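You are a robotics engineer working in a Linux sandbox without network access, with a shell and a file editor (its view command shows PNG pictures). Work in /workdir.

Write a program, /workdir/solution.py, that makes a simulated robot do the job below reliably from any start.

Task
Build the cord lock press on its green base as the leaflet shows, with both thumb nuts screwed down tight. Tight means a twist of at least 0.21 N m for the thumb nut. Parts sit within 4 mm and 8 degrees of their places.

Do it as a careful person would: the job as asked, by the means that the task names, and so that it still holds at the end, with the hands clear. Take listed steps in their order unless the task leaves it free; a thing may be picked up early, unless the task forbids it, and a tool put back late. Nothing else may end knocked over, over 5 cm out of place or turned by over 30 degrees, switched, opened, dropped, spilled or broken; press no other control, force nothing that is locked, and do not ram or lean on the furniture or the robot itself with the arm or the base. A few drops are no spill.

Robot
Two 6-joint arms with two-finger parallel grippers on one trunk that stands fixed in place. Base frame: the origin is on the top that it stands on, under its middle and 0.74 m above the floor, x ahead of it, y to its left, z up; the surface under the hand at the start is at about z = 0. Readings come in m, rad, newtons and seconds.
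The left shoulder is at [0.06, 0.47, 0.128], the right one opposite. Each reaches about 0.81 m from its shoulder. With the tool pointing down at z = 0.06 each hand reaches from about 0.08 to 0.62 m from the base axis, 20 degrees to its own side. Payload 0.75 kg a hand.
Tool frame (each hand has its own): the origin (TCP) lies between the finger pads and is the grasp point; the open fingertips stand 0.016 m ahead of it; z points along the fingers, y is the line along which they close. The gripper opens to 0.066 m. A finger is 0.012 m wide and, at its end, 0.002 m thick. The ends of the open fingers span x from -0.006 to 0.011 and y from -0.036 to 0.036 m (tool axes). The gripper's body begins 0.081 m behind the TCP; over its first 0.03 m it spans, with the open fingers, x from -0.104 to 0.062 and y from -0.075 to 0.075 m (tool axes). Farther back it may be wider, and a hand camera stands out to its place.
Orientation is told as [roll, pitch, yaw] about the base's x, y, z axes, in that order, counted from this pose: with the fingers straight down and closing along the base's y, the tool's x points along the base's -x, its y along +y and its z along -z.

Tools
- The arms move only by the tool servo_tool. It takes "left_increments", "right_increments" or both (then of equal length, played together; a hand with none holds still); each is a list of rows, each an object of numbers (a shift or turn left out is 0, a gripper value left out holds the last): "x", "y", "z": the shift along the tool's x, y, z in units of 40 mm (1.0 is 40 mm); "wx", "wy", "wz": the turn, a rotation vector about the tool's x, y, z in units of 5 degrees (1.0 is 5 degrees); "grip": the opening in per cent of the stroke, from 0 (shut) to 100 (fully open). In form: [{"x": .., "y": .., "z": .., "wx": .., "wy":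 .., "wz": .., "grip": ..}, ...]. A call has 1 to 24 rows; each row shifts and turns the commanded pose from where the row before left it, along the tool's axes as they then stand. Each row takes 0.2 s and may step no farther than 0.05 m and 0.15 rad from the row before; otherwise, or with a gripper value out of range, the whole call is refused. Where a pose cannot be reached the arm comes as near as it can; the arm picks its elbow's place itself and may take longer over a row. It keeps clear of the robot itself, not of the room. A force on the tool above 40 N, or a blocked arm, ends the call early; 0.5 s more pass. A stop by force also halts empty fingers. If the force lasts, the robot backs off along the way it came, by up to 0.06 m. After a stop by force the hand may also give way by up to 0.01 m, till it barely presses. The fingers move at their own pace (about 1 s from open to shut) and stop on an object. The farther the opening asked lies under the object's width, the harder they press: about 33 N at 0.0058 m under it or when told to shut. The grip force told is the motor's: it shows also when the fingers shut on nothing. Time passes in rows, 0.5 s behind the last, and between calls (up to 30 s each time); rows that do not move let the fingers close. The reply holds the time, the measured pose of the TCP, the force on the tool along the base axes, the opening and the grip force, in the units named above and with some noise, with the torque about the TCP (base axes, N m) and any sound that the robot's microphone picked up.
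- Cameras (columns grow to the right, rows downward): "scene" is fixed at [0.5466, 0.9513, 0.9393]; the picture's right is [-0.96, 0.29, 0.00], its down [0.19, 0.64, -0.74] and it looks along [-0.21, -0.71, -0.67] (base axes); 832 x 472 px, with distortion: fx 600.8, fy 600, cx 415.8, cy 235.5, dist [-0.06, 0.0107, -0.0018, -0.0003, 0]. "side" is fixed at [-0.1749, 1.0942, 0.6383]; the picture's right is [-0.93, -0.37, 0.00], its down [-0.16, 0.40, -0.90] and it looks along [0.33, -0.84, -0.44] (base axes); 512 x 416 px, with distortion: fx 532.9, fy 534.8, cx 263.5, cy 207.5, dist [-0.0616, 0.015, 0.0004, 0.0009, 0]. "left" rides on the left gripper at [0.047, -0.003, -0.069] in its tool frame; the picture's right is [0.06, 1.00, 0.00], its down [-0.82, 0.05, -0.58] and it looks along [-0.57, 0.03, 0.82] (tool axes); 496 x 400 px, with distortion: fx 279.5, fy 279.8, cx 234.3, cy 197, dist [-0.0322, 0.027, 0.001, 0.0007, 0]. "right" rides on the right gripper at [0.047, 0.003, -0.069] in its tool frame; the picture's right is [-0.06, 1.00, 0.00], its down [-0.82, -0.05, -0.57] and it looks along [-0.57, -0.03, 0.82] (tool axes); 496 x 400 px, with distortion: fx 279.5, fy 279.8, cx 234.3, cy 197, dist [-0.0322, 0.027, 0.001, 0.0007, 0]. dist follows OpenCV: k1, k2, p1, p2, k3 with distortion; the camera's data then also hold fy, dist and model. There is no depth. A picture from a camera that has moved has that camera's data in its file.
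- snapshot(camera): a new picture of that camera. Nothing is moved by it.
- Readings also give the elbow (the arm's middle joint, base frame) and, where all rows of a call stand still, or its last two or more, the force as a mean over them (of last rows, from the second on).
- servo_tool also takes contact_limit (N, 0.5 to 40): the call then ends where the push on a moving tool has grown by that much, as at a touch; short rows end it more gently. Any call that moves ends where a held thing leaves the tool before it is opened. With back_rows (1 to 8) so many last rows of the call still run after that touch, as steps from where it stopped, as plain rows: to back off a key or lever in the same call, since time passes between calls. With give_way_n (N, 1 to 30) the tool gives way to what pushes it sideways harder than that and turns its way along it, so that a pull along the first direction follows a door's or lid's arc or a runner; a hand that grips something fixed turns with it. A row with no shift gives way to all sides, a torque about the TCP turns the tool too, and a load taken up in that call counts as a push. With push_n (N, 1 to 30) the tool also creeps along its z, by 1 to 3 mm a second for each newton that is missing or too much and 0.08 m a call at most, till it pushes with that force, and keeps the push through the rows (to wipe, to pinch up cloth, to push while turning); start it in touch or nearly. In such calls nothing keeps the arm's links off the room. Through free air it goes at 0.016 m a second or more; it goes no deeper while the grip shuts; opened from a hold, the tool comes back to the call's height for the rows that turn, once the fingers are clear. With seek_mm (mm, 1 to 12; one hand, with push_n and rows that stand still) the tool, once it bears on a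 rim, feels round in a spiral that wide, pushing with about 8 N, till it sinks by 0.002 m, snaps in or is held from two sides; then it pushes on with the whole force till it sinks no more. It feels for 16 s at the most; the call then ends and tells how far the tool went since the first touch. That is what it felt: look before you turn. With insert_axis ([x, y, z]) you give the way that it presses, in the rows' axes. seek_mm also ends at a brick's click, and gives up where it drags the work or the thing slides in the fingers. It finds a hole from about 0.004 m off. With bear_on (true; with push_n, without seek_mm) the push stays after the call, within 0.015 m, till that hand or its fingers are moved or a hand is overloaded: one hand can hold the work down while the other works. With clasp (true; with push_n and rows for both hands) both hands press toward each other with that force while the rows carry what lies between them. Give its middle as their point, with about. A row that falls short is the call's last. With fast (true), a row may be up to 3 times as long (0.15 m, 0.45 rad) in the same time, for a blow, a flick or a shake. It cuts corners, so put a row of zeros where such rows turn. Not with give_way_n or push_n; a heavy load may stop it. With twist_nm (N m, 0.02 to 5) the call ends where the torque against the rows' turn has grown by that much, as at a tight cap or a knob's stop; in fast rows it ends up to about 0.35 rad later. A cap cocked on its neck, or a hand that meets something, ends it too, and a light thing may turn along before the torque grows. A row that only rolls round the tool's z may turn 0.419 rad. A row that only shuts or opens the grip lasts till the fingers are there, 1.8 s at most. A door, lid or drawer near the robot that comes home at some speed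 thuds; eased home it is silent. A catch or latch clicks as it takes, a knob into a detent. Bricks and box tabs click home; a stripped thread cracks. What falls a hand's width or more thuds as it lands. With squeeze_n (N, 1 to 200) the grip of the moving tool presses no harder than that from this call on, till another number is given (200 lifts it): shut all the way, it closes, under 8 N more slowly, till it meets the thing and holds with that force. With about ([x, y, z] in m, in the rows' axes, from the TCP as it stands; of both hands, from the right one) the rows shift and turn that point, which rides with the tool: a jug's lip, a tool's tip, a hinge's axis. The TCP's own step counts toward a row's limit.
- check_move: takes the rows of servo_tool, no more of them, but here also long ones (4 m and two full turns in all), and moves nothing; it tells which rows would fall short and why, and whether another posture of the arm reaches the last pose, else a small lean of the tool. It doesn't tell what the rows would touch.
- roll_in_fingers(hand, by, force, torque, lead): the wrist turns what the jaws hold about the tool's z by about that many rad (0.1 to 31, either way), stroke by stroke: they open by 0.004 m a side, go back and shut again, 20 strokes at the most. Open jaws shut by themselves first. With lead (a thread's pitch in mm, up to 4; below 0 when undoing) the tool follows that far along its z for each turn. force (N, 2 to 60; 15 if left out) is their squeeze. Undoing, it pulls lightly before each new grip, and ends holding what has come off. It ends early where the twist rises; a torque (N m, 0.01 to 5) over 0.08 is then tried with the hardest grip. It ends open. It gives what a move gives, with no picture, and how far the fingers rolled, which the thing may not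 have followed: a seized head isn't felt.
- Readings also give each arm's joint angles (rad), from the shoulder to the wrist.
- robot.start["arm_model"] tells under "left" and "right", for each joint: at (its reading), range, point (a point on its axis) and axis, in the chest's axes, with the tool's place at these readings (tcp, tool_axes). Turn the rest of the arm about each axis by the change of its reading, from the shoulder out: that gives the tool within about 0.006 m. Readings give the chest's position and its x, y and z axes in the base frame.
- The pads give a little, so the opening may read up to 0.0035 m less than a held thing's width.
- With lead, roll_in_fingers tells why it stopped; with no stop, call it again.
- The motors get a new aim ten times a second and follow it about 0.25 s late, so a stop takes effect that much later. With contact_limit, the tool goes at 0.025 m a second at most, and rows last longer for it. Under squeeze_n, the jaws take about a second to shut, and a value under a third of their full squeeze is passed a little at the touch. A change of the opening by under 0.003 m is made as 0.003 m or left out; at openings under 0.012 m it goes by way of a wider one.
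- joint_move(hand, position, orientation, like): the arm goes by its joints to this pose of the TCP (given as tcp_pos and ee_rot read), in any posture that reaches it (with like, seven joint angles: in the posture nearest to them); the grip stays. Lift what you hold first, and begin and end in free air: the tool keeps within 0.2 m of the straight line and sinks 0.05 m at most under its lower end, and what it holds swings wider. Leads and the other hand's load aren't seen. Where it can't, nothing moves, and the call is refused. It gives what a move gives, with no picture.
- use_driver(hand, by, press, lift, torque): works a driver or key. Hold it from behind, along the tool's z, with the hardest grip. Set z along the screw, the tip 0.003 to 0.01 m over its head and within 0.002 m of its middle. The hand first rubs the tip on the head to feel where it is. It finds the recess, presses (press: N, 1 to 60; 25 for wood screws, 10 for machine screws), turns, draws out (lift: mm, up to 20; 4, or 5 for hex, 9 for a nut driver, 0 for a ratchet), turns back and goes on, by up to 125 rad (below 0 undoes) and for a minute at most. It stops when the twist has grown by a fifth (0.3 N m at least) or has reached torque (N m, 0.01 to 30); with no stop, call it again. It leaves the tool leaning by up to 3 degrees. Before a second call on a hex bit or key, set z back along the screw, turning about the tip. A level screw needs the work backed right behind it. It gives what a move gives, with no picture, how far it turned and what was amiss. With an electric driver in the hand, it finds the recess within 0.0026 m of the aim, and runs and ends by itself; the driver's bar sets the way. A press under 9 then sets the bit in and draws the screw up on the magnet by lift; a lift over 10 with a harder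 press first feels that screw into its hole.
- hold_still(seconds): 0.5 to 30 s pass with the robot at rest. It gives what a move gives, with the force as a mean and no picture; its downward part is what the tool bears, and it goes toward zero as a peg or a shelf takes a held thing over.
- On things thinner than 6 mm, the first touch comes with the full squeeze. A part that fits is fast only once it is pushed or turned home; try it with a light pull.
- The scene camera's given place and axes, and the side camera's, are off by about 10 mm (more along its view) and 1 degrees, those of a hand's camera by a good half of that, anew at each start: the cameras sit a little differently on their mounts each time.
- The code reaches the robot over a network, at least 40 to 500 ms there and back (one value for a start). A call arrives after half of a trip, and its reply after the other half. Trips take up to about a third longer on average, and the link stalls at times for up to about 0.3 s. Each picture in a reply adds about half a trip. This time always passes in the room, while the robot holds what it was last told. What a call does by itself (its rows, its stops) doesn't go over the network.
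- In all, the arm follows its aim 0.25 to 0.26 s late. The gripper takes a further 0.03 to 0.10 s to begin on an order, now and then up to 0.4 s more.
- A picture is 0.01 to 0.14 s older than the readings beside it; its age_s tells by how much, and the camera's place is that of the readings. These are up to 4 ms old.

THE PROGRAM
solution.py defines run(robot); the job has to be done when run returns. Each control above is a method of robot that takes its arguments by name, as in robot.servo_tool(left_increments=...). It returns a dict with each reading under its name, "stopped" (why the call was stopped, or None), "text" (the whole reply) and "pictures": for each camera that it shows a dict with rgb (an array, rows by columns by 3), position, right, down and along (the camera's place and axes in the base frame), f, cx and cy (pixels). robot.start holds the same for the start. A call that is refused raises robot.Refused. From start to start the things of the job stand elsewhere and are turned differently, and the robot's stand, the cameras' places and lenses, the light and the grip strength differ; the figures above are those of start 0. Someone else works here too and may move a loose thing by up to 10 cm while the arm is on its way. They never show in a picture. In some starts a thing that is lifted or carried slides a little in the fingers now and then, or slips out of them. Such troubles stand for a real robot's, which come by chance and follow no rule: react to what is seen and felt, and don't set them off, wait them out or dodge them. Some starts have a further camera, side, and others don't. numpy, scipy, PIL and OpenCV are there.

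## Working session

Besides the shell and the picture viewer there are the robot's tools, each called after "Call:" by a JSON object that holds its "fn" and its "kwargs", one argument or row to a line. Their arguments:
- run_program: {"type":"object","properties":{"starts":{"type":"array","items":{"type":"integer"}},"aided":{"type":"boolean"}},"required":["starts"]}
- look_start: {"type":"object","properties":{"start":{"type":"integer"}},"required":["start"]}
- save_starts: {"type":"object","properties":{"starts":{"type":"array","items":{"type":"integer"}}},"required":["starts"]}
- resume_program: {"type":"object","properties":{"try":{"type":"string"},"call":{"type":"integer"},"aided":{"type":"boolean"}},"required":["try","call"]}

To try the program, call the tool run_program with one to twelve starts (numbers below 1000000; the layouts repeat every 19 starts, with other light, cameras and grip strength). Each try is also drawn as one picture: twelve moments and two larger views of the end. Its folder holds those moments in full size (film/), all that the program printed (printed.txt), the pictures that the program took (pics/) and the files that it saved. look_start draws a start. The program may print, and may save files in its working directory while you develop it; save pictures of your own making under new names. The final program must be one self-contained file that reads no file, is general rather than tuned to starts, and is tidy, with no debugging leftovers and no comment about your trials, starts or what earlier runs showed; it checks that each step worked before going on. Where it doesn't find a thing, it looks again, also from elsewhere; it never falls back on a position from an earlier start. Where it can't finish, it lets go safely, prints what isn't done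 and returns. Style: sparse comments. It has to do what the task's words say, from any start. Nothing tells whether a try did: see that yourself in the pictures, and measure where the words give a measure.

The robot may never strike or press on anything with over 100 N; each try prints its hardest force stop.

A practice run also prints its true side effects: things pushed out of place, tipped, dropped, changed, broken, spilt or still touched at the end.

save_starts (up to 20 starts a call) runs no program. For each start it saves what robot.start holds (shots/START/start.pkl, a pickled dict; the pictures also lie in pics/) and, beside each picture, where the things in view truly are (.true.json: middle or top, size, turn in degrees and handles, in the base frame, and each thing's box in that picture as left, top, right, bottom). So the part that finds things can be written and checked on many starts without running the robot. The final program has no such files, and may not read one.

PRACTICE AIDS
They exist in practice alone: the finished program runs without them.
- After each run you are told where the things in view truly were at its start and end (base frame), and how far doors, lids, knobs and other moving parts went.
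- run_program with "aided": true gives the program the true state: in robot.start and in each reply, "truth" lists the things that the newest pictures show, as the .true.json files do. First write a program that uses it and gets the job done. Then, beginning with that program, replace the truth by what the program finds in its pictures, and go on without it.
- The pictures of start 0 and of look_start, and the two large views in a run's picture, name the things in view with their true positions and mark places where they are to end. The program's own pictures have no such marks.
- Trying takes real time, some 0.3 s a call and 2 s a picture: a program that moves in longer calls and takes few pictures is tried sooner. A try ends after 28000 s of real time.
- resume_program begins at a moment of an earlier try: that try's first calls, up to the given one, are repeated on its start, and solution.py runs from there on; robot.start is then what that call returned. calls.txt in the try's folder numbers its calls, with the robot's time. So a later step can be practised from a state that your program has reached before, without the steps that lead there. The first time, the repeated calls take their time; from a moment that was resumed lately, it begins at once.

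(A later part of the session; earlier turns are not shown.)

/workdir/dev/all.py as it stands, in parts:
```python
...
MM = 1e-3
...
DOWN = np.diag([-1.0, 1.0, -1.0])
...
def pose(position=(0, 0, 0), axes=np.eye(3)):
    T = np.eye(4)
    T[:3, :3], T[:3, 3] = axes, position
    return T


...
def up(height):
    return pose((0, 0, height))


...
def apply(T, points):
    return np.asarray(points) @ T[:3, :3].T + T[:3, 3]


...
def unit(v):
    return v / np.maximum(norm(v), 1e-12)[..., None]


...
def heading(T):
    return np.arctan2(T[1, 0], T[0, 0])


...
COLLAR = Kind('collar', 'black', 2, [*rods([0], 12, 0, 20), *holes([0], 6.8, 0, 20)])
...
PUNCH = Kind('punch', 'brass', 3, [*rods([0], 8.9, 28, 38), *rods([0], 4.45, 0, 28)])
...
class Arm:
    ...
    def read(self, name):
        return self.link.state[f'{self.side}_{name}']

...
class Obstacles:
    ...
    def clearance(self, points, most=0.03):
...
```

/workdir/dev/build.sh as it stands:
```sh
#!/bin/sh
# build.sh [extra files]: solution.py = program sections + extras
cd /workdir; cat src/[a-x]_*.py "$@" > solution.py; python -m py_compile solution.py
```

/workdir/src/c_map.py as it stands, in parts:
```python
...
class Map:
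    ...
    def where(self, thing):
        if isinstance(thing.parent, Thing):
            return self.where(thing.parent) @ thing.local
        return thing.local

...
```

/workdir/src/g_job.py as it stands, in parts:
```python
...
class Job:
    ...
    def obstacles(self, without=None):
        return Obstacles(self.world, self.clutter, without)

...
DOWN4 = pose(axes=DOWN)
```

```bash
cd /workdir; cat src/f_room.py src/g_job.py
```

```text
# ---------------------------------------------------------------- keeping clear

def lattice(xs, ys, zs):
    axes = [np.linspace(a, b, int(np.ceil((b - a) / 12)) + 1) for a, b in (xs, ys)]
    return MM * np.stack(np.meshgrid(*axes, zs), -1).reshape(-1, 3)


FINGER = np.vstack([lattice((low, high), (0, thick), [z]) for z, low, high, thick in (
    (16.5, -4, 8, 3), (8, -5, 10, 6), (0, -6, 11, 9), (-10, -8, 13, 13), (-20, -10, 16, 16),
    (-32, -12, 19, 21), (-46, -20, 28, 24), (-60, -20, 31, 36))])
HAND = np.vstack([
    lattice((-22, 25), (-75, 75), [-81]), lattice((-22, -22), (-75, 75), [-95, -108]),
    lattice((25, 25), (-75, 75), [-95, -108]), lattice((47, 63), (-8, 8), [-70, -88]),
    lattice((25, 47), (-6, 6), [-81]), lattice((-108, -22), (-22, 22), [-104]),
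    lattice((-110, -110), (-22, 22), [-125, -145]), lattice((25, 25), (-25, 25), [-130, -155, -180])])


def hand_points(opening):
    finger = FINGER + (0, opening / 2, 0)
    return np.vstack([finger, finger * (1, -1, 1), HAND])


def thing_points(kind):
    return outline(kind.solids, np.array([1.0, 0, 0]))[0][::3]


class Obstacles:
    """Upright rounded blocks (x, y, yaw, half length, half width, rounding, top)."""

    def __init__(self, world, clutter, without=None):
        blocks = [(0, 0, 0, 0, 0, 0.052, 0.045), (-0.008, 0, 0, 0, 0, 0.032, 1.0)]
        for side in SIDES:
            x, y, _ = shoulder(side)
            blocks += [(x, y, 0, 0, 0, 0.105, 0.03), (x, y, 0, 0, 0, 0.07, 0.4)]
        blocks += [(x, y, 0, 0, 0, 5 * MM, 0.04) for x, y in clutter]
        for thing in world.things:
            if thing is not without and thing.parent not in SIDES:
                blocks += self.of_thing(thing.kind, world.where(thing))
        self.blocks = np.array(blocks)

    @staticmethod
    def of_thing(kind, T):
        if kind is DRAWING:
            foot = T @ inv(DRAWING_POSE)
            return [(*apply(foot, (-0.35, (z - 0.056) * 0.51 + 0.1, 0))[:2], heading(foot), 0.47, 0.1, 0, z)
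                    for z in np.arange(0.02, 0.29, 0.02)]
        blocks = []
        for s in kind.solids:
            ends = apply(T, [(s.x, 0, s.low), (s.x, 0, s.high)])
            axis = ends[1] - ends[0]
            if s.form == 'box':
                blocks.append((*ends[1, :2], heading(T), s.rx, s.ry, 0, ends[:, 2].max()))
            else:
                top = ends[:, 2].max() + s.rx * norm(unit(axis)[:2])
                blocks.append((*ends.mean(0)[:2], np.arctan2(axis[1], axis[0]), norm(axis[:2]) / 2, 0, s.rx, top))
        return blocks

    def clearance(self, points, most=0.03):
        middle = points[:, :2].mean(0)
        b = self.blocks
        b = b[(norm(b[:, :2] - middle) - b[:, 3:6].sum(1) < norm(points[:, :2] - middle).max() + most)
              & (b[:, 6] > points[:, 2].min() - most)]
        if not len(b):
            return most
        x, y, yaw, half_length, half_width, rounding, top = b.T
        points = points[points[:, 2] < top.max() + most]
        dx, dy = points[:, :1] - x, points[:, 1:2] - y
        along = np.abs(dx * np.cos(yaw) + dy * np.sin(yaw)) - half_length
        across = np.abs(dy * np.cos(yaw) - dx * np.sin(yaw)) - half_width
        beside = np.hypot(np.maximum(along, 0), np.maximum(across, 0)) - rounding
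        beside += np.minimum(np.maximum(along, across), 0)
        above = points[:, 2:] - top
        distance = np.where((beside > 0) & (above > 0), np.hypot(beside, above), np.maximum(beside, above))
        return min(distance.min(), most)


def raised(side, T, height, swing):
    """Joint angles for a pose lifted to a height, drawn in toward the shoulder as far as needed."""
    outward = unit((T[:3, 3] - shoulder(side)) * (1, 1, 0))
    axes = rot(*(swing * np.cross(outward, (0, 0, 1)))) @ T[:3, :3]
    for inward in np.arange(0, 0.2, 0.01):
        q = inverse(side, pose((*(T[:2, 3] - inward * outward[:2]), max(height, T[2, 3])), axes))
        if q[2] > JOINT_LOW[2]:
            break
    return np.clip(q, JOINT_LOW, JOINT_HIGH)


def route(side, start, goal, points, obstacles):
    """Joint angles to pass through, and by how much the way falls short of a safe distance."""
    def room(q):
        placed = apply(forward(side, q), points)
        return min(obstacles.clearance(placed), placed[:, 2].min())

    A, B = forward(side, start), forward(side, goal)
    ends = [(A, room(start)), (B, room(goal))]
    paths = [[start, goal]] + [[start, raised(side, A, height, swing), raised(side, B, height, swing), goal]
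                               for height in (0.11, 0.16, 0.2, 0.24) for swing in (0, 0.3)]
    best = (None, np.inf)
    for path in paths:
        short = 0.0
        for a, b in zip(path, path[1:]):
            for q in np.linspace(a, b, int(np.abs(b - a).max() / 0.04) + 2)[1:]:
                place = forward(side, q)[:3, 3]
                wanted = min(0.025, *(c - 2 * MM + 0.2 * norm(place - T[:3, 3]) for T, c in ends))
                short = max(short, wanted - room(q))
                if short >= best[1]:
                    break
        if short < best[1]:
            best = (path[1:], short)
        if short <= 0:
            break
    return best


# ---------------------------------------------------------------- the job

SURVEY = [(0.30, 0.16, 0.28, 0, 0), (0.37, 0.10, 0.24, -20, 5), (0.36, 0.22, 0.26, -70, -5),
          (0.25, 0.13, 0.25, -95, 0), (0.22, 0.12, 0.25, -140, -10), (0.17, 0.16, 0.27, -25, -10),
          (0.20, 0.31, 0.28, -75, -10), (0.22, 0.34, 0.27, 20, -10), (0.37, 0.33, 0.26, 5, 0),
          (0.33, 0.44, 0.27, -55, 0)]
REST = (0.27, 0.45, 0.27, 0, 0)
TIP_HEIGHT = {NEST: 12, COLLAR: 7, SPRING: 14, PLATE: 2, PUNCH: 29.5, BAR: 3, NUT: 4}
YAWS = np.arange(-180, 180, 15) * DEG
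HOVER = 45 * MM


@dataclass(eq=False)
class Seat:
    """Where a part belongs on the base, and the heights of its foot at which it may catch."""
    kind: Kind
    x: float
    z: float
    catches: tuple
    part: Thing = None


def seats_in_order():
    on_posts = (134, 122.5)
    plan = [(NEST, POCKETS, 14, (22,)), (COLLAR, POSTS, 22, on_posts), (SPRING, POSTS, 42, on_posts),
            (PLATE, [0], 86.5, on_posts), (PUNCH, POCKETS, 69.5, (97.5,)), (BAR, [0], 108, on_posts),
            (NUT, POSTS, 122, (134,))]
    return [Seat(kind, x * MM, z * MM, tuple(MM * c for c in catches))
            for kind, places, z, catches in plan for x in places]


def outlook(side, x, y, z, yaw, tilt):
    s = -SIDES[side]
    return tool_pose((x, s * y, z), s * yaw * DEG, tilt * DEG)


def grasp(kind, yaw, tilt):
    """The tool's pose on a part that stands upright."""
    height = MM * (TIP_HEIGHT[kind] + 5 * np.cos(tilt) + 5.5 * abs(np.sin(tilt)))
    return tool_pose((0, 0, height), yaw, tilt) @ pose((-2 * MM * (tilt != 0), 0, -11.5 * MM))


def width(kind):
    return 2 * kind.body.ry


def turns(kind):
    return YAWS if kind.round else (0, np.pi)


class Job:
    def __init__(self, robot):
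        self.link = Link(robot)
        self.arms = {side: Arm(self.link, side) for side in SIDES}
        self.world = Map()
        self.seats = seats_in_order()
        self.clutter = np.zeros((0, 2))
        self.away = set()

    def all_of(self, kind):
        return [thing for thing in self.world.things if thing.kind is kind]

    @property
    def base(self):
        return self.all_of(BASE)[0]

    def held(self, side):
        return next((thing for thing in self.world.things if thing.parent == side), None)

    def obstacles(self, without=None):
        return Obstacles(self.world, self.clutter, without)

    # ---- moving

    def tool(self, side):
        return self.world.tool(side, self.arms[side].joints)

    def in_hand(self, thing):
        return self.world.mount[thing.parent] @ thing.local

    def travel(self, side, T, opening=None):
        for other in self.away - {side}:
            self.travel_alone(other, outlook(other, *REST))
        self.away = {side}
        self.travel_alone(side, T, opening)

    def travel_alone(self, side, T, opening=None):
        arm, load, offsets = self.arms[side], self.held(side), self.world.offsets[side]
        points = hand_points(max(arm.opening, opening or 0))
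        if load:
            points = np.vstack([points, apply(self.in_hand(load), thing_points(load.kind))])
        path, short = route(side, arm.joints + offsets, self.world.joints(side, T) + offsets,
                            points, self.obstacles())
        debug('route', side, len(path), short)
        arm.move([q - offsets for q in path], opening, pace=0.7 if load else 1.0)

    def reach(self, side, T, **tolerances):
        self.arms[side].trim(self.world.joints(side, T), **tolerances)

    def slide(self, side, T, stride=20 * MM):
        """Goes straight to a pose nearby in short moves, each set right by the readings."""
        start = self.tool(side)
        change = gap(start, T)
        count = int(norm(change[:3]) / stride) + 1
        for n in range(1, count + 1):
            self.arms[side].nudge(self.world.joints(side, start @ step(change * n / count)))

    def rise(self, side, height):
        self.slide(side, up(height) @ self.tool(side), 25 * MM)

    # ---- looking

    def look(self, side, *wanted):
        """Takes a picture, refines the map by it and tells which of the wanted things it shows."""
        world, view = self.world, self.arms[side].picture()
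        world.enter(view)
        load, seen = self.held(side), {}
        if load:
            seen[load] = self.follow(load, view, self.slip_cov(load))
        for thing in wanted:
            if thing not in seen:
                seen[thing] = self.follow(thing, view, self.push_cov(thing))
        for thing in world.things:
            if thing not in seen and thing.parent not in SIDES and world.in_view(thing, view)[2, 3] < 0.33:
                seen[thing] = self.follow(thing, view, self.push_cov(thing) / 9, widen=False)
        debug('look', view, seen, wanted)
        return all(seen.get(thing) for thing in wanted)

    def follow(self, thing, view, drift, widen=True):
        """Measures a thing that may have shifted a little or, failing that, a good deal."""
        self.world.loosen(thing, drift)
        seen = self.world.measure(thing, view)
        if seen is False and widen:
            self.world.loosen(thing, 36 * drift)
            seen = self.world.measure(thing, view)
            if not seen:
                self.world.loosen(thing, -36 * drift)
        return seen

    def slip_cov(self, thing):
        by_tool = adjoint(inv(self.in_hand(thing)) @ up(10 * MM))
        return by_tool @ spread(1.0 * MM, 0.15 * MM, 1.0 * MM, 0.004, 0.03, 0.004) @ by_tool.T

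    @staticmethod
    def push_cov(thing):
        if thing.kind is DRAWING:
            return np.zeros((6, 6))
        shift = 0.3 * MM if thing.parent else 1.0 * MM
        return spread(shift, shift, 0, 0, 0, 0 if thing.kind.round else shift / 0.1)

    def survey(self):
        world, views = self.world, []
        self.arms['right'].move([inverse('right', outlook('right', *REST))])
        for side, arm in self.arms.items():
            for n, place in enumerate(SURVEY):
                arm.move([inverse(side, outlook(side, *place))], 0.03 if n == 3 else FULL_OPENING)
                views.append(arm.picture())
            arm.move([inverse(side, outlook(side, *REST))])
            world.mount[side] = fit_fingers(views[-len(SURVEY):], nominal_mount(side))
        for kinds, shift in (([BASE], 8 * MM), (PARTS + (HOLDER, DRAWING), 2.5 * MM)):
            discover(world, views, kinds, shift)
            for view in views:
                world.enter(view)
                for thing in world.things:
                    world.measure(thing, view)
        self.clutter = find_clutter(world, views)

    # ---- planning

    def ease(self, side, T, heights, points, obstacles):
        """How well the hand can work at a pose and up the line above it; below 0 it cannot."""
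        joints = np.array([inverse(side, up(h) @ T) for h in heights])
        room = min(map(joint_room, joints))
        if room < 0 or np.abs(np.diff(joints, axis=0)).max() > 1.5:
            return -1.0
        clear = obstacles.clearance(apply(T, points))
        if clear < 2 * MM:
            return -1.0 + 10 * max(clear, -0.02)
        return min(clear / 0.012, 1.0) * min(0.5 + room / 0.5, 1.0) + clear

    def pick_options(self, side, thing, tilt):
        obstacles, points = self.obstacles(thing), hand_points(width(thing.kind) + 14 * MM)
        grasps = [self.world.where(thing) @ grasp(thing.kind, yaw, tilt) for yaw in turns(thing.kind)]
        scores = [self.ease(side, T, (0, HOVER), points, obstacles) for T in grasps]
        return max(scores), turns(thing.kind)[int(np.argmax(scores))]

    def seat_pose(self, seat):
        if seat.kind is PUNCH:
            return self.world.where(self.all_of(PLATE)[0]) @ pose((seat.x, 0, -17.2 * MM))
        return self.world.where(self.base) @ pose((seat.x, 0, seat.z))

    def place_options(self, side, seat, tool_on_part):
        """The best turn of the part on its seat, and how far above the seat it must be let go."""
        obstacles, points = self.obstacles(), hand_points(width(seat.kind) + 8 * MM)
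        top = seat.catches[0] - seat.z + 8 * MM
        options = []
        for yaw in turns(seat.kind):
            T = self.seat_pose(seat) @ flat(0, 0, yaw) @ tool_on_part
            for drop in (0, 0.007, 0.014, 0.021) if seat.kind is COLLAR else (0,):
                score = self.ease(side, up(drop) @ T, (0, top - drop), points, obstacles)
                sight = np.cos(heading(T @ DOWN4) - heading(self.world.where(self.base)))
                score -= 15 * drop + 0.12 * sight * np.sign(seat.x)
                options.append((score, yaw, drop))
        return max(options)

    def plan(self, kind):
        """The hand, part, grasp and seat to go on with."""
        options = []
        for side in SIDES:
            for tilt in (0,) if kind is NUT else np.array([-10, 0, 10, 20, 30]) * DEG:
                places = [(self.place_options(side, seat, grasp(kind, 0, tilt))[0], seat)
                          for seat in self.seats if seat.kind is kind and not seat.part]
                ease, seat = max(places, key=lambda p: p[0])
                for thing in self.all_of(kind):
                    if thing.parent is None and ease > 0:
                        score, yaw = self.pick_options(side, thing, tilt)
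                        options.append((min(score, ease) + 0.3 * (score + ease) - 0.4 * abs(tilt),
                                        min(score, ease), side, thing, yaw, tilt, seat))
        options = [o for o in options if o[1] > 0]
        return max(options, key=lambda o: o[0])[2:] if options else None

    # ---- handling

    def pick(self, side, thing, yaw, tilt):
        arm, kind = self.arms[side], thing.kind

        def at(height):
            return up(height) @ self.world.where(thing) @ grasp(kind, yaw, tilt)

        self.travel(side, at(HOVER), width(kind) + 14 * MM)
        if not self.look(side, thing):
            raise Trouble(f'the {kind.name} is not where it was')
        clear = kind.height - TIP_HEIGHT[kind] * MM + 6 * MM
        self.slide(side, at(clear))
        self.reach(side, at(clear), sideways=1.2 * MM, upward=3 * MM)
        self.slide(side, at(0), 12 * MM)
        if not self.look(side, thing):
            raise Trouble(f'the {kind.name} is not between the fingers')
        self.reach(side, at(0), sideways=0.7 * MM)
        before = inv(self.tool(side)) @ self.world.where(thing)
        arm.grip(0.0)
        debug('gripped', arm.opening, arm.read('finger_force'))
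        if abs(arm.opening + 1.5 * MM - width(kind)) > 3.5 * MM:
            raise Trouble(f'the fingers did not close on the {kind.name}')
        before[1, 3] *= 0.3
        self.world.attach(thing, side, inv(self.world.mount[side]) @ before, on_table(MM, 0.01) + spread(0, 0, 0, .01, .01, 0))
        self.rise(side, HOVER)
        if not self.look(side, thing):
            raise Trouble(f'the {kind.name} did not come up with the hand')

    def place(self, side, thing, seat):
        arm, kind = self.arms[side], thing.kind
        score, yaw, drop = self.place_options(side, seat, inv(self.in_hand(thing)))
        debug('place', score, yaw, drop)
        anchors = [self.base] + (self.all_of(PLATE) if kind is PUNCH else [])

        def at(z):
            return up(z - seat.z) @ self.seat_pose(seat) @ flat(0, 0, yaw) @ inv(self.in_hand(thing))

        entry = seat.catches[0]
        above = at(max(entry, 134 * MM) + 15 * MM)
        back = -0.06 * unit(above[:3, :3] @ (-1, 0, 0) * (1, 1, 0))
        self.travel(side, pose(back) @ above)
        if not self.look(side, thing, *anchors):
            raise Trouble('the base is not where it was')
        self.travel(side, at(entry + 20 * MM))
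        self.slide(side, at(entry + 6 * MM))
        self.reach(side, at(entry + 6 * MM), sideways=1 * MM, upward=2 * MM)
        self.look(side, thing, *anchors)
        for catch in seat.catches:
            self.reach(side, at(catch + 4 * MM))
            debug('catch', side, at(catch + 4 * MM))
            self.slide(side, at(catch - 5 * MM))
            self.reach(side, at(catch - 5 * MM), sideways=1.5 * MM, tries=3)
            debug('catch', side, at(catch - 5 * MM))
        if kind is NUT:
            raise Trouble('nut')
        self.slide(side, at(seat.z + drop + 1 * MM), 15 * MM)
        debug('catch', side, at(seat.z + drop))
        self.look(side, thing)
        resting = pose((seat.x, 0, seat.z)) @ flat(0, 0, yaw)
        arm.grip(width(kind) + 10 * MM)
        self.world.attach(thing, self.base, resting, spread(MM, MM, 1.5 * MM, 0.01, 0.01, 1e-5 if kind.round else 0.01))
        seat.part = thing
        self.rise(side, max(HOVER, entry - seat.z))
        self.look(side, thing, self.base)
        debug('seated', thing, gap(resting, thing.local))

    def build(self):
        while True:
            seat = next((seat for seat in self.seats if not seat.part), None)
            if seat is None:
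                return
            debug('checkpoint', self)
            plan = self.plan(seat.kind)
            if plan is None:
                raise Trouble('no plan')
            side, thing, yaw, tilt, seat = plan
            debug('plan', side, thing.kind.name, thing.local[:2, 3], yaw / DEG, tilt / DEG, seat.x)
            self.pick(side, thing, yaw, tilt)
            self.place(side, thing, seat)


DOWN4 = pose(axes=DOWN)
```

```bash
cd /workdir; cat src/y_tools.py dev/rec.py dev/hooks.py dev/x3.py dev/lib.py dev/e8.py dev/mont.py
```

```text
import pickle, time
np.set_printoptions(precision=2,suppress=True,linewidth=190)
NAMES={'press base':BASE,'press nest':NEST,'stop collar':COLLAR,'return spring':SPRING,'punch plate':PLATE,'brass punch':PUNCH,'palm bar':BAR,'thumb nut':NUT,'punch holder':HOLDER}
def overlay(view,items,scale=2,gamma=.8):
    a=cv2.resize((255*(view.rgb[:,:,::-1]/255.)**gamma).astype(np.uint8),None,fx=scale,fy=scale,interpolation=cv2.INTER_CUBIC)
    for uv,col in items:
        for p in uv:
            if np.all(np.abs(p)<3000): cv2.circle(a,tuple(np.round(((p+.5)*scale-.5)*16).astype(int)),10,col,-1,cv2.LINE_AA,4)
    return a
def show(m,view,scale=2):
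    items=[]
    for t in m.things:
        if t.parent in set(SIDES)-{view.side}: continue
        T=m.in_view(t,view); p=Fit(view,t.kind,T,None,m.blockers(t,view)).contour(T)[0]
        items.append((view.pixels(apply(T,p)),(0,255,255) if t.parent is None else (255,255,0)))
    return overlay(view,items,scale)
def mont(ims,cols,out):
    h=max(i.shape[0] for i in ims); w=max(i.shape[1] for i in ims)
    M=np.zeros(((len(ims)+cols-1)//cols*h,cols*w,3),np.uint8)
    for k,i in enumerate(ims): M[k//cols*h:k//cols*h+i.shape[0],k%cols*w:k%cols*w+i.shape[1]]=i
    cv2.imwrite(out,M)
def load_views(path):
    d=pickle.load(open(path,'rb')); V=[]; state=d['start']; shots=iter(d['shots']); objs={}
    class L: pass
    for name,kw,r in d['log']:
        if 'clock' in r: state=r
        if name=='snapshot':
            s=next(shots); L.state=state
            if s['cam'] in SIDES: a=Arm(L,s['cam']); V.append(View(s['cam'],s['pic'],a.joints,a.opening)); V[-1].n=s['n']; V[-1].truth=s['truth']
            for t in s['truth'] or []: objs.setdefault((t['name'],*np.round(t['centre'],2)),t)
    return V,list(objs.values())
DBG=[]
def debug(*a): DBG.append(a)
class Tap:
    def __init__(s,robot):
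        s.robot=robot; s.start=robot.start; s.Refused=robot.Refused; s.shots=[]; s.state=robot.start; s.n=0; s.log=[]
        s.truth=robot.start.get('truth')
    def __getattr__(s,name):
        def f(**kw):
            r=getattr(s.robot,name)(**kw); s.n+=1
            if r.get('truth'): s.truth=r['truth']
            if 'clock' in r: s.state=r
            s.log.append((name,kw,{k:v for k,v in r.items() if k not in('pictures',)}))
            if name=='snapshot':
                c=kw['camera']; s.shots.append(dict(cam=c,n=s.n,pic=r['pictures'][c],width=s.state.get(c+'_width'),truth=r.get('truth')))
            return r
        return f
    def save(s): pickle.dump(dict(shots=s.shots,start=s.start,log=s.log),open('rec.pkl','wb'))
import os, traceback, copy
LOG=open('log.txt','w'); TAP=[None]; JOB=[None]
def say(*a): print(f'[{TAP[0].n if TAP[0] else 0}]',*a,file=LOG,flush=True)
KINDS={k.name:k for k in list(NAMES.values())+[DRAWING]}
class Pk(pickle.Pickler):
    def persistent_id(s,o):
        if isinstance(o,Kind): return ('k',o.name)
        if isinstance(o,Link): return ('l',)
        if isinstance(o,type) and o.__name__ in('Thing','Seat','Map','Arm','Job','View','Match'): return ('c',o.__name__)
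def dump(o):
    if isinstance(o,Kind): return ('K',o.name)
    return o
def freeze(job):
    memo={}
    def f(o):
        if isinstance(o,Kind): return {'__k':o.name}
        if isinstance(o,Link): return {'__l':1}
        if isinstance(o,View): return None
        if type(o).__name__ in('Thing','Seat','Map','Arm','Job'):
            if id(o) not in memo:
                memo[id(o)]={'__c':type(o).__name__}; memo[id(o)]['d']={k:f(v) for k,v in o.__dict__.items()}
            return memo[id(o)]
        if isinstance(o,dict): return {k:f(v) for k,v in o.items()}
        if isinstance(o,list): return [f(v) for v in o]
        return o
    return f(job)
def thaw(d,link):
    memo={}
    def f(o):
        if isinstance(o,dict):
            if '__k' in o: return KINDS[o['__k']]
            if '__l' in o: return link
            if '__c' in o:
                if id(o) not in memo:
                    c=globals()[o['__c']]; x=memo[id(o)]=c.__new__(c); x.__dict__.update({k:f(v) for k,v in o['d'].items()})
                return memo[id(o)]
            return {k:f(v) for k,v in o.items()}
        if isinstance(o,list): return [f(v) for v in o]
        return o
    return f(d)
def truth_of(kind,p):
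    c=[t for t in TAP[0].truth or [] if NAMES.get(t['name']) is kind]
    return min(c,key=lambda t:norm(np.array(t['centre'])-p)) if c else None
def debug(tag,*a):
    job=JOB[0]
    if tag=='rated': return
    if tag=='checkpoint':
        os.makedirs('ck',exist_ok=True); pickle.dump(freeze(a[0]),open(f'ck/{TAP[0].n}.pkl','wb')); TAP[0].save(); say('CHECKPOINT t=%.0f real=%.0f'%(job.link.state['clock'],time.time()-T0)); return
    if tag=='look':
        view,seen,wanted=a; os.makedirs('ov',exist_ok=True); cv2.imwrite(f'ov/{TAP[0].n:04d}.jpg',show(job.world,view,1.5)); out=[]
        for t in wanted:
            s=f'{t.kind.name}={seen.get(t)}'
            if t.parent in SIDES: H=job.in_hand(t); s+=f' hand {H[:3,3]*1e3} axis {H[:3,2]/DEG}'
            else:
                W=job.world.where(t); tr=truth_of(t.kind,W[:3,3]); s+=f' {W[:3,3]*1e3}'+(f' {heading(W)/DEG:.1f}' if not t.kind.round else '')+(f" T{tr['centre']} {tr['yaw']} {tr.get('tilt','')}" if tr else '')
            out.append(s)
        say('look',*out,'missing:',[t.kind.name for t,v in seen.items() if v is False]); return
    if tag=='trim': say('  trim n=%d'%a[0],np.array(a[1:])*1e3); return
    if tag=='catch':
        side,T=a; say('  at',(job.tool(side)[:3,3]-T[:3,3])*1e3,'F',job.arms[side].read('contact_force'),'lag',(job.arms[side].command+SAG-job.arms[side].joints)*1e3); return
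    if tag=='seated': say('SEATED',a[0].kind.name,a[1]*1e3); return
    say(tag,*a)
T0=time.time()
def dev_job(robot,resume=None):
    tap=TAP[0]=Tap(robot)
    if resume:
        job=thaw(pickle.load(open(resume,'rb')),Link(tap)); tap.n=int(os.path.basename(resume)[:-4])
    else: job=Job(tap)
    JOB[0]=job; return job
def run(robot):
    job=dev_job(robot)
    try:
        job.survey(); job.build()
    except Exception:
        say(traceback.format_exc()); print(traceback.format_exc()[-300:])
    TAP[0].save()
import glob,pickle,time,sys
exec(compile(''.join(open(f).read() for f in sorted(glob.glob('/workdir/src/[a-x]_*.py'))),'/workdir/dev/all.py','exec'))
open('/workdir/dev/all.py','w').write(''.join(open(f).read() for f in sorted(glob.glob('/workdir/src/[a-x]_*.py'))))
exec(open('/workdir/src/y_tools.py').read())
from lib import *
class R: pass
for k in range(19):
    R.start=pickle.load(open(f'/workdir/shots/{k}/start.pkl','rb')); job=Job(R); t0=time.time()
    L=open('lay.txt').read().split('== ')[k+1].splitlines()[1:]
    for l in L:
        n=l.split('[')[0].strip(); c=eval('['+l.split('[')[1].split(']')[0]+']'); yaw=float(l.split(']')[2].split()[0])
        if n in NAMES: job.world.add(NAMES[n],flat(c[0],c[1],yaw*DEG),np.eye(6))
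    bar=job.all_of(BAR)[0].local; job.world.add(DRAWING,flat(max(bar[0,3]+.05,.47)+.024,bar[1,3]-.07,-np.pi/2)@DRAWING_POSE,np.eye(6)); out=[]
    for s0 in job.seats:
        p=job.plan(s0.kind)
        if p is None:
            out.append(s0.kind.name[:3].upper()+'!'); seat=[s for s in job.seats if s.kind is s0.kind and not s.part][0]; thing=[t for t in job.all_of(s0.kind) if t.parent is None][0]
        else:
            side,thing,yaw,tilt,seat=p; sc,y,drop=job.place_options(side,seat,grasp(thing.kind,0,tilt)); out.append(f'{side[0]}{tilt/DEG:.0f}'+(f'd{drop*1e3:.0f}' if drop else '')+(f'({min(sc,job.pick_options(side,thing,tilt)[0]):.1f})' if min(sc,job.pick_options(side,thing,tilt)[0])<.5 else ''))
        job.world.attach(thing,job.base,pose((seat.x,0,seat.z)),np.eye(6)); seat.part=thing
    print(k,*out,'%.0fs'%(time.time()-t0))
import sys,cv2,numpy as np
def mont(ims,cols,out,scale=1):
    ims=[cv2.resize(i,None,fx=scale,fy=scale,interpolation=cv2.INTER_CUBIC) if scale!=1 else i for i in ims]
    h=max(i.shape[0] for i in ims); w=max(i.shape[1] for i in ims)
    rows=(len(ims)+cols-1)//cols
    M=np.zeros((rows*h,cols*w,3),np.uint8)
    for k,i in enumerate(ims): M[k//cols*h:k//cols*h+i.shape[0],k%cols*w:k%cols*w+i.shape[1]]=i
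    cv2.imwrite(out,M)
if __name__=='__main__':
    out,cols,scale=sys.argv[1],int(sys.argv[2]),float(sys.argv[3])
    ims=[]
    for f in sys.argv[4:]:
        i=cv2.imread(f); cv2.putText(i,f.split('/')[-1][:-4],(3,12),0,0.4,(0,255,255),1); ims.append(i)
    mont(ims,cols,out,scale)
```

View /workdir/start0/pics/000_scene.png

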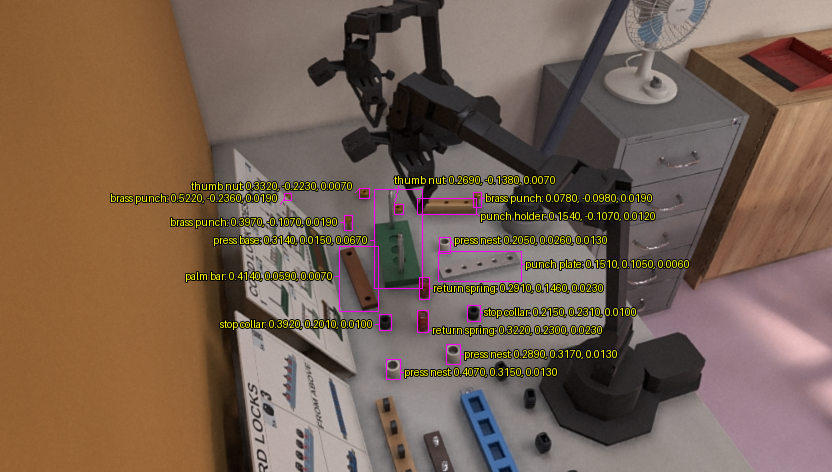

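```bash
cd /workdir; head -40 dev/lay.txt; ls runs runs/006_start0
```

```text
== 0 16
   brass punch [0.078, -0.098, 0.019] [0.018, 0.018, 0.038] 150.0 0
   brass punch [0.397, -0.107, 0.019] [0.018, 0.018, 0.038] -34.0 0
   brass punch [0.522, -0.236, 0.019] [0.018, 0.018, 0.038] -180.0 0
   palm bar [0.414, 0.059, 0.007] [0.18, 0.034, 0.014] -87.0 0
   press base [0.314, 0.015, 0.067] [0.19, 0.08, 0.134] 82.0 0
   press nest [0.205, 0.026, 0.013] [0.026, 0.026, 0.026] 68.0 0
   press nest [0.289, 0.317, 0.013] [0.026, 0.026, 0.026] 5.0 0
   press nest [0.407, 0.315, 0.013] [0.026, 0.026, 0.026] -178.0 0
   punch holder [0.154, -0.107, 0.012] [0.14, 0.032, 0.024] -17.0 0
   punch plate [0.151, 0.105, 0.006] [0.18, 0.034, 0.011] 179.0 0
   return spring [0.291, 0.146, 0.023] [0.022, 0.022, 0.045] -51.0 0
   return spring [0.322, 0.23, 0.023] [0.022, 0.022, 0.045] 3.0 0
   stop collar [0.215, 0.231, 0.01] [0.024, 0.023, 0.02] 116.0 0
   stop collar [0.392, 0.201, 0.01] [0.024, 0.023, 0.02] 31.0 0
   thumb nut [0.269, -0.138, 0.007] [0.028, 0.027, 0.014] -151.0 0
   thumb nut [0.332, -0.223, 0.007] [0.028, 0.027, 0.014] -16.0 0
== 1 16
   brass punch [0.188, 0.1, 0.019] [0.018, 0.018, 0.038] -157.0 0
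   brass punch [0.397, -0.327, 0.019] [0.018, 0.018, 0.038] 95.0 0
   brass punch [0.457, -0.217, 0.019] [0.018, 0.018, 0.038] -144.0 0
   palm bar [0.447, -0.035, 0.007] [0.18, 0.034, 0.014] -91.0 0
   press base [0.331, -0.028, 0.067] [0.19, 0.08, 0.134] -98.0 0
   press nest [0.219, 0.263, 0.013] [0.026, 0.026, 0.026] 17.0 0
   press nest [0.41, 0.232, 0.013] [0.026, 0.026, 0.026] 16.0 0
   press nest [0.426, 0.33, 0.013] [0.026, 0.026, 0.026] -10.0 0
   punch holder [0.31, -0.17, 0.012] [0.14, 0.032, 0.024] 0.0 0
   punch plate [0.234, 0.002, 0.006] [0.18, 0.034, 0.011] -89.0 0
   return spring [0.164, 0.032, 0.023] [0.022, 0.022, 0.045] 121.0 0
   return spring [0.383, 0.144, 0.023] [0.022, 0.022, 0.045] -113.0 0
   stop collar [0.095, 0.11, 0.01] [0.024, 0.023, 0.02] -167.0 0
   stop collar [0.311, 0.121, 0.01] [0.024, 0.023, 0.02] -175.0 0
   thumb nut [0.302, -0.257, 0.007] [0.028, 0.027, 0.014] -100.0 0
   thumb nut [0.404, -0.228, 0.007] [0.028, 0.027, 0.014] 99.0 0
== 2 16
   brass punch [0.223, -0.054, 0.019] [0.018, 0.018, 0.038] -127.0 0
   brass punch [0.295, -0.28, 0.019] [0.018, 0.018, 0.038] 64.0 0
   brass punch [0.435, -0.064, 0.019] [0.018, 0.018, 0.038] 133.0 0
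   large housing [0.27, 0.285, 0.018] [0.029, 0.018, 0.036] -82.0 0
   palm bar [0.5, -0.049, 0.007] [0.18, 0.034, 0.014] -92.0 0
runs:
002_start0
003_start0
004_start0
004_start3
004_start8
005_start8
006_start0
006_start1
006_start2
006_start3
006_start4
006_start5
006_start6
006_start7
006_start8
006_start9
007_start7

runs/006_start0:
calls.txt
film
film.png
pics
printed.txt
rec.pkl
solution.py
```

```bash
cd /workdir; export OMP_NUM_THREADS=1; python - <<'E'
s=open('src/g_job.py').read()
s=s.replace("""        clear = obstacles.clearance(apply(T, points))
        if clear < 2 * MM:
            return -1.0 + 10 * max(clear, -0.02)
""","""        clear = obstacles.clearance(apply(T, points))
        if clear < 2 * MM:
            return -1.0 + 10 * max(clear, -0.02)
        clear = (clear + obstacles.clearance(apply(up(8 * MM) @ T, points))) / 2
""")
s=s.replace("for drop in (0, 0.007, 0.014, 0.021) if seat.kind is COLLAR else (0,):","for drop in DROPS.get(seat.kind, (0,)):")
s=s.replace("HOVER = 45 * MM\n","HOVER = 45 * MM\nDROPS = {COLLAR: (0, 0.007, 0.014, 0.021), PUNCH: (0.003,)}\n")
s=s.replace("sight = np.cos(heading(T @ DOWN4) - heading(self.world.where(self.base)))","sight = unit(-T[:2, 0]) @ self.world.where(self.base)[:2, 0]")
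s=s.replace("\n\nDOWN4 = pose(axes=DOWN)\n","\n").replace("\n\nDOWN4 = pose(axes=DOWN)","\n")
open('src/g_job.py','w').write(s)
E
tail -5 src/g_job.py; cd dev; python e8.py
```

```text
            side, thing, yaw, tilt, seat = plan
            debug('plan', side, thing.kind.name, thing.local[:2, 3], yaw / DEG, tilt / DEG, seat.x)
            self.pick(side, thing, yaw, tilt)
            self.place(side, thing, seat)

0 l0 l0 l0 l30d7 l30d7 l0 l20 l0 r0d3 l0d3 r0d3 r30 r0 NUT! 7s
1 l0 l0 l10 l30d7 r30d7 l0 l30 r0 l0d3 r0d3 r0d3 r10 r0 NUT! 6s
2 r0 l0 r10 l30d7 l30d7 l0 l30 r0 r0d3 r0d3 r0d3 r20 r0 NUT! 6s
3 r0 r20 r20 l30d7 r30d7 r0 l20 l20 r0d3 r0d3 r-10d3 r0(0.3) r0 r0 6s
4 l0 r0 r-10 l30d7 r30d7 l0 r0 l0 r0d3 r0d3 r0d3 l10 r0 r0 6s
5 l0 l0 l0 l30d7 l-10d14 l0 l-10 r0 r0d3 r0d3 l-10d3 r0 r0 r0 7s
6 l10 r10 l20 l30d7 l30d7 l0 r20 r0 r0d3 r0d3 PUN! r20 r0 NUT! 5s
7 r0 l30 NES! r30d7 l30d7 l10 SPR! r0 r0d3 r0d3 r0d3 r0 r0 r0 5s
8 l0 l0 l10 l30d7 l30d7 l0 l30 r0 l0d3 r0d3 r0d3 r0 r0 NUT! 6s
9 l0 l0 l10 r30d7 l30d7 l0 l30 r-10 l0d3 r0d3 r0d3 r0 r0 NUT! 6s
10 r0 r10 r10 l30d7 r30d7 l0 SPR! l20 r0d3 r0d3 r0d3 r-10 r0 r0 5s
11 r0 r0 r10 l30d7 r30d7 r0 r-10 r0 r0d3 r0d3 r20d3 r0 r0 r0 4s
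12 l0 l0 l0 l30d7 l30d7 r0 l0 l0 l0d3 r0d3 r-10d3 l30 l0 r0 5s
13 r0 r20 r30 l30d7 r20d7 r0 r0 r0 r0d3 r0d3 r-10d3 r-10 r0 r0 4s
14 r0 r30 NES! l30d7 r30d7 r10 r-10 r0 r0d3 r0d3 r0d3 r0 r0 r0 5s
15 l0 l0 l10 l30d7 l30d7 l0 l30 r-10 l0d3 r0d3 r-10d3 r20 l0 r0 6s
16 l0 l0 l10 l30d7 l-10d14 l0 r0 l0 l0d3 r0d3 r10d3 l10 r0 NUT! 6s
17 r0 r0 l20 l30d7 r30d7 l0 l30 r0 r0d3 l10d3 r20d3(0.5) r0 r0 r0 6s
18 r0 r10 r30 l30d7 r30d7 r0 r10 r0 r0d3 r0d3 r0d3 r0 r0 r0 5s
```

```bash
cd /workdir; dev/build.sh src/y_tools.py dev/rec.py dev/hooks.py dev/x3.py
```

```text
(no output)
```

Call:
{"fn": "run_program", "kwargs": {
  "starts": [4],
  "aided": true
}}

```text
start 4: the program ran to its end; ended at 555 s after 412 calls; force stops 0; side effects: pr platen is still touched; picture: runs/008_start4/film.png
truly, at the start (base frame, m): press base middle [0.14, -0.04, 0.067], turned -93.0 degrees; press nest middle [0.383, -0.096, 0.013], turned 90.0 degrees; brass punch middle [0.222, -0.296, 0.019], turned -95.0 degrees; press nest middle [0.163, 0.224, 0.013], turned -156.0 degrees; brass punch middle [0.289, -0.102, 0.019], turned -29.0 degrees; press nest middle [0.389, -0.043, 0.013], turned 42.0 degrees; brass punch middle [0.459, -0.189, 0.019], turned -12.0 degrees; stop collar middle [0.26, 0.192, 0.01], turned 174.0 degrees; return spring middle [0.469, 0.204, 0.023], turned -154.0 degrees; stop collar middle [0.294, -0.023, 0.01], turned -167.0 degrees; return spring middle [0.429, -0.147, 0.023], turned -173.0 degrees; punch plate middle [0.329, 0.101, 0.006], turned -81.0 degrees; palm bar middle [0.483, 0.079, 0.007], turned -87.0 degrees; thumb nut middle [0.456, -0.082, 0.007], turned 115.0 degrees; thumb nut middle [0.341, -0.247, 0.007], turned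 94.0 degrees; punch holder middle [0.31, -0.17, 0.012], turned 0.0 degrees
truly, at the end (base frame, m): press base middle [0.14, -0.04, 0.067], turned -93.0 degrees; press nest middle [0.142, -0.004, 0.028], turned -93.0 degrees; brass punch middle [0.222, -0.296, 0.019], turned -95.0 degrees; press nest middle [0.14, -0.04, 0.028], turned 81.0 degrees; brass punch middle [0.289, -0.102, 0.019], turned -29.0 degrees; press nest middle [0.138, -0.075, 0.028], turned -25.0 degrees; brass punch middle [0.459, -0.189, 0.019], turned -12.0 degrees; stop collar middle [0.136, -0.112, 0.032], turned -137.0 degrees; return spring middle [0.145, 0.033, 0.065], turned -160.0 degrees; stop collar middle [0.144, 0.032, 0.032], turned -143.0 degrees; return spring middle [0.138, -0.112, 0.065], turned -56.0 degrees; punch plate middle [0.146, 0.019, 0.15], turned -93.0 degrees; palm bar middle [0.483, 0.079, 0.007], turned -87.0 degrees; thumb nut middle [0.456, -0.082, 0.007], turned 115.0 degrees; thumb nut middle [0.341, -0.247, 0.007], turned 94.0 degrees; punch holder middle [0.31, -0.17, 0.012], turned 0.0 degrees
vey(); job.build()
                  ~~~~~~~~~^^
  File "solution.py", line 1389, in build
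    self.place(side, thing, seat)
    ~~~~~~~~~~^^^^^^^^^^^^^^^^^^^
  File "solution.py", line 1353, in place
    raise Trouble('the base is not where it was')
<run_path>.Trouble: the base is not where it was
```

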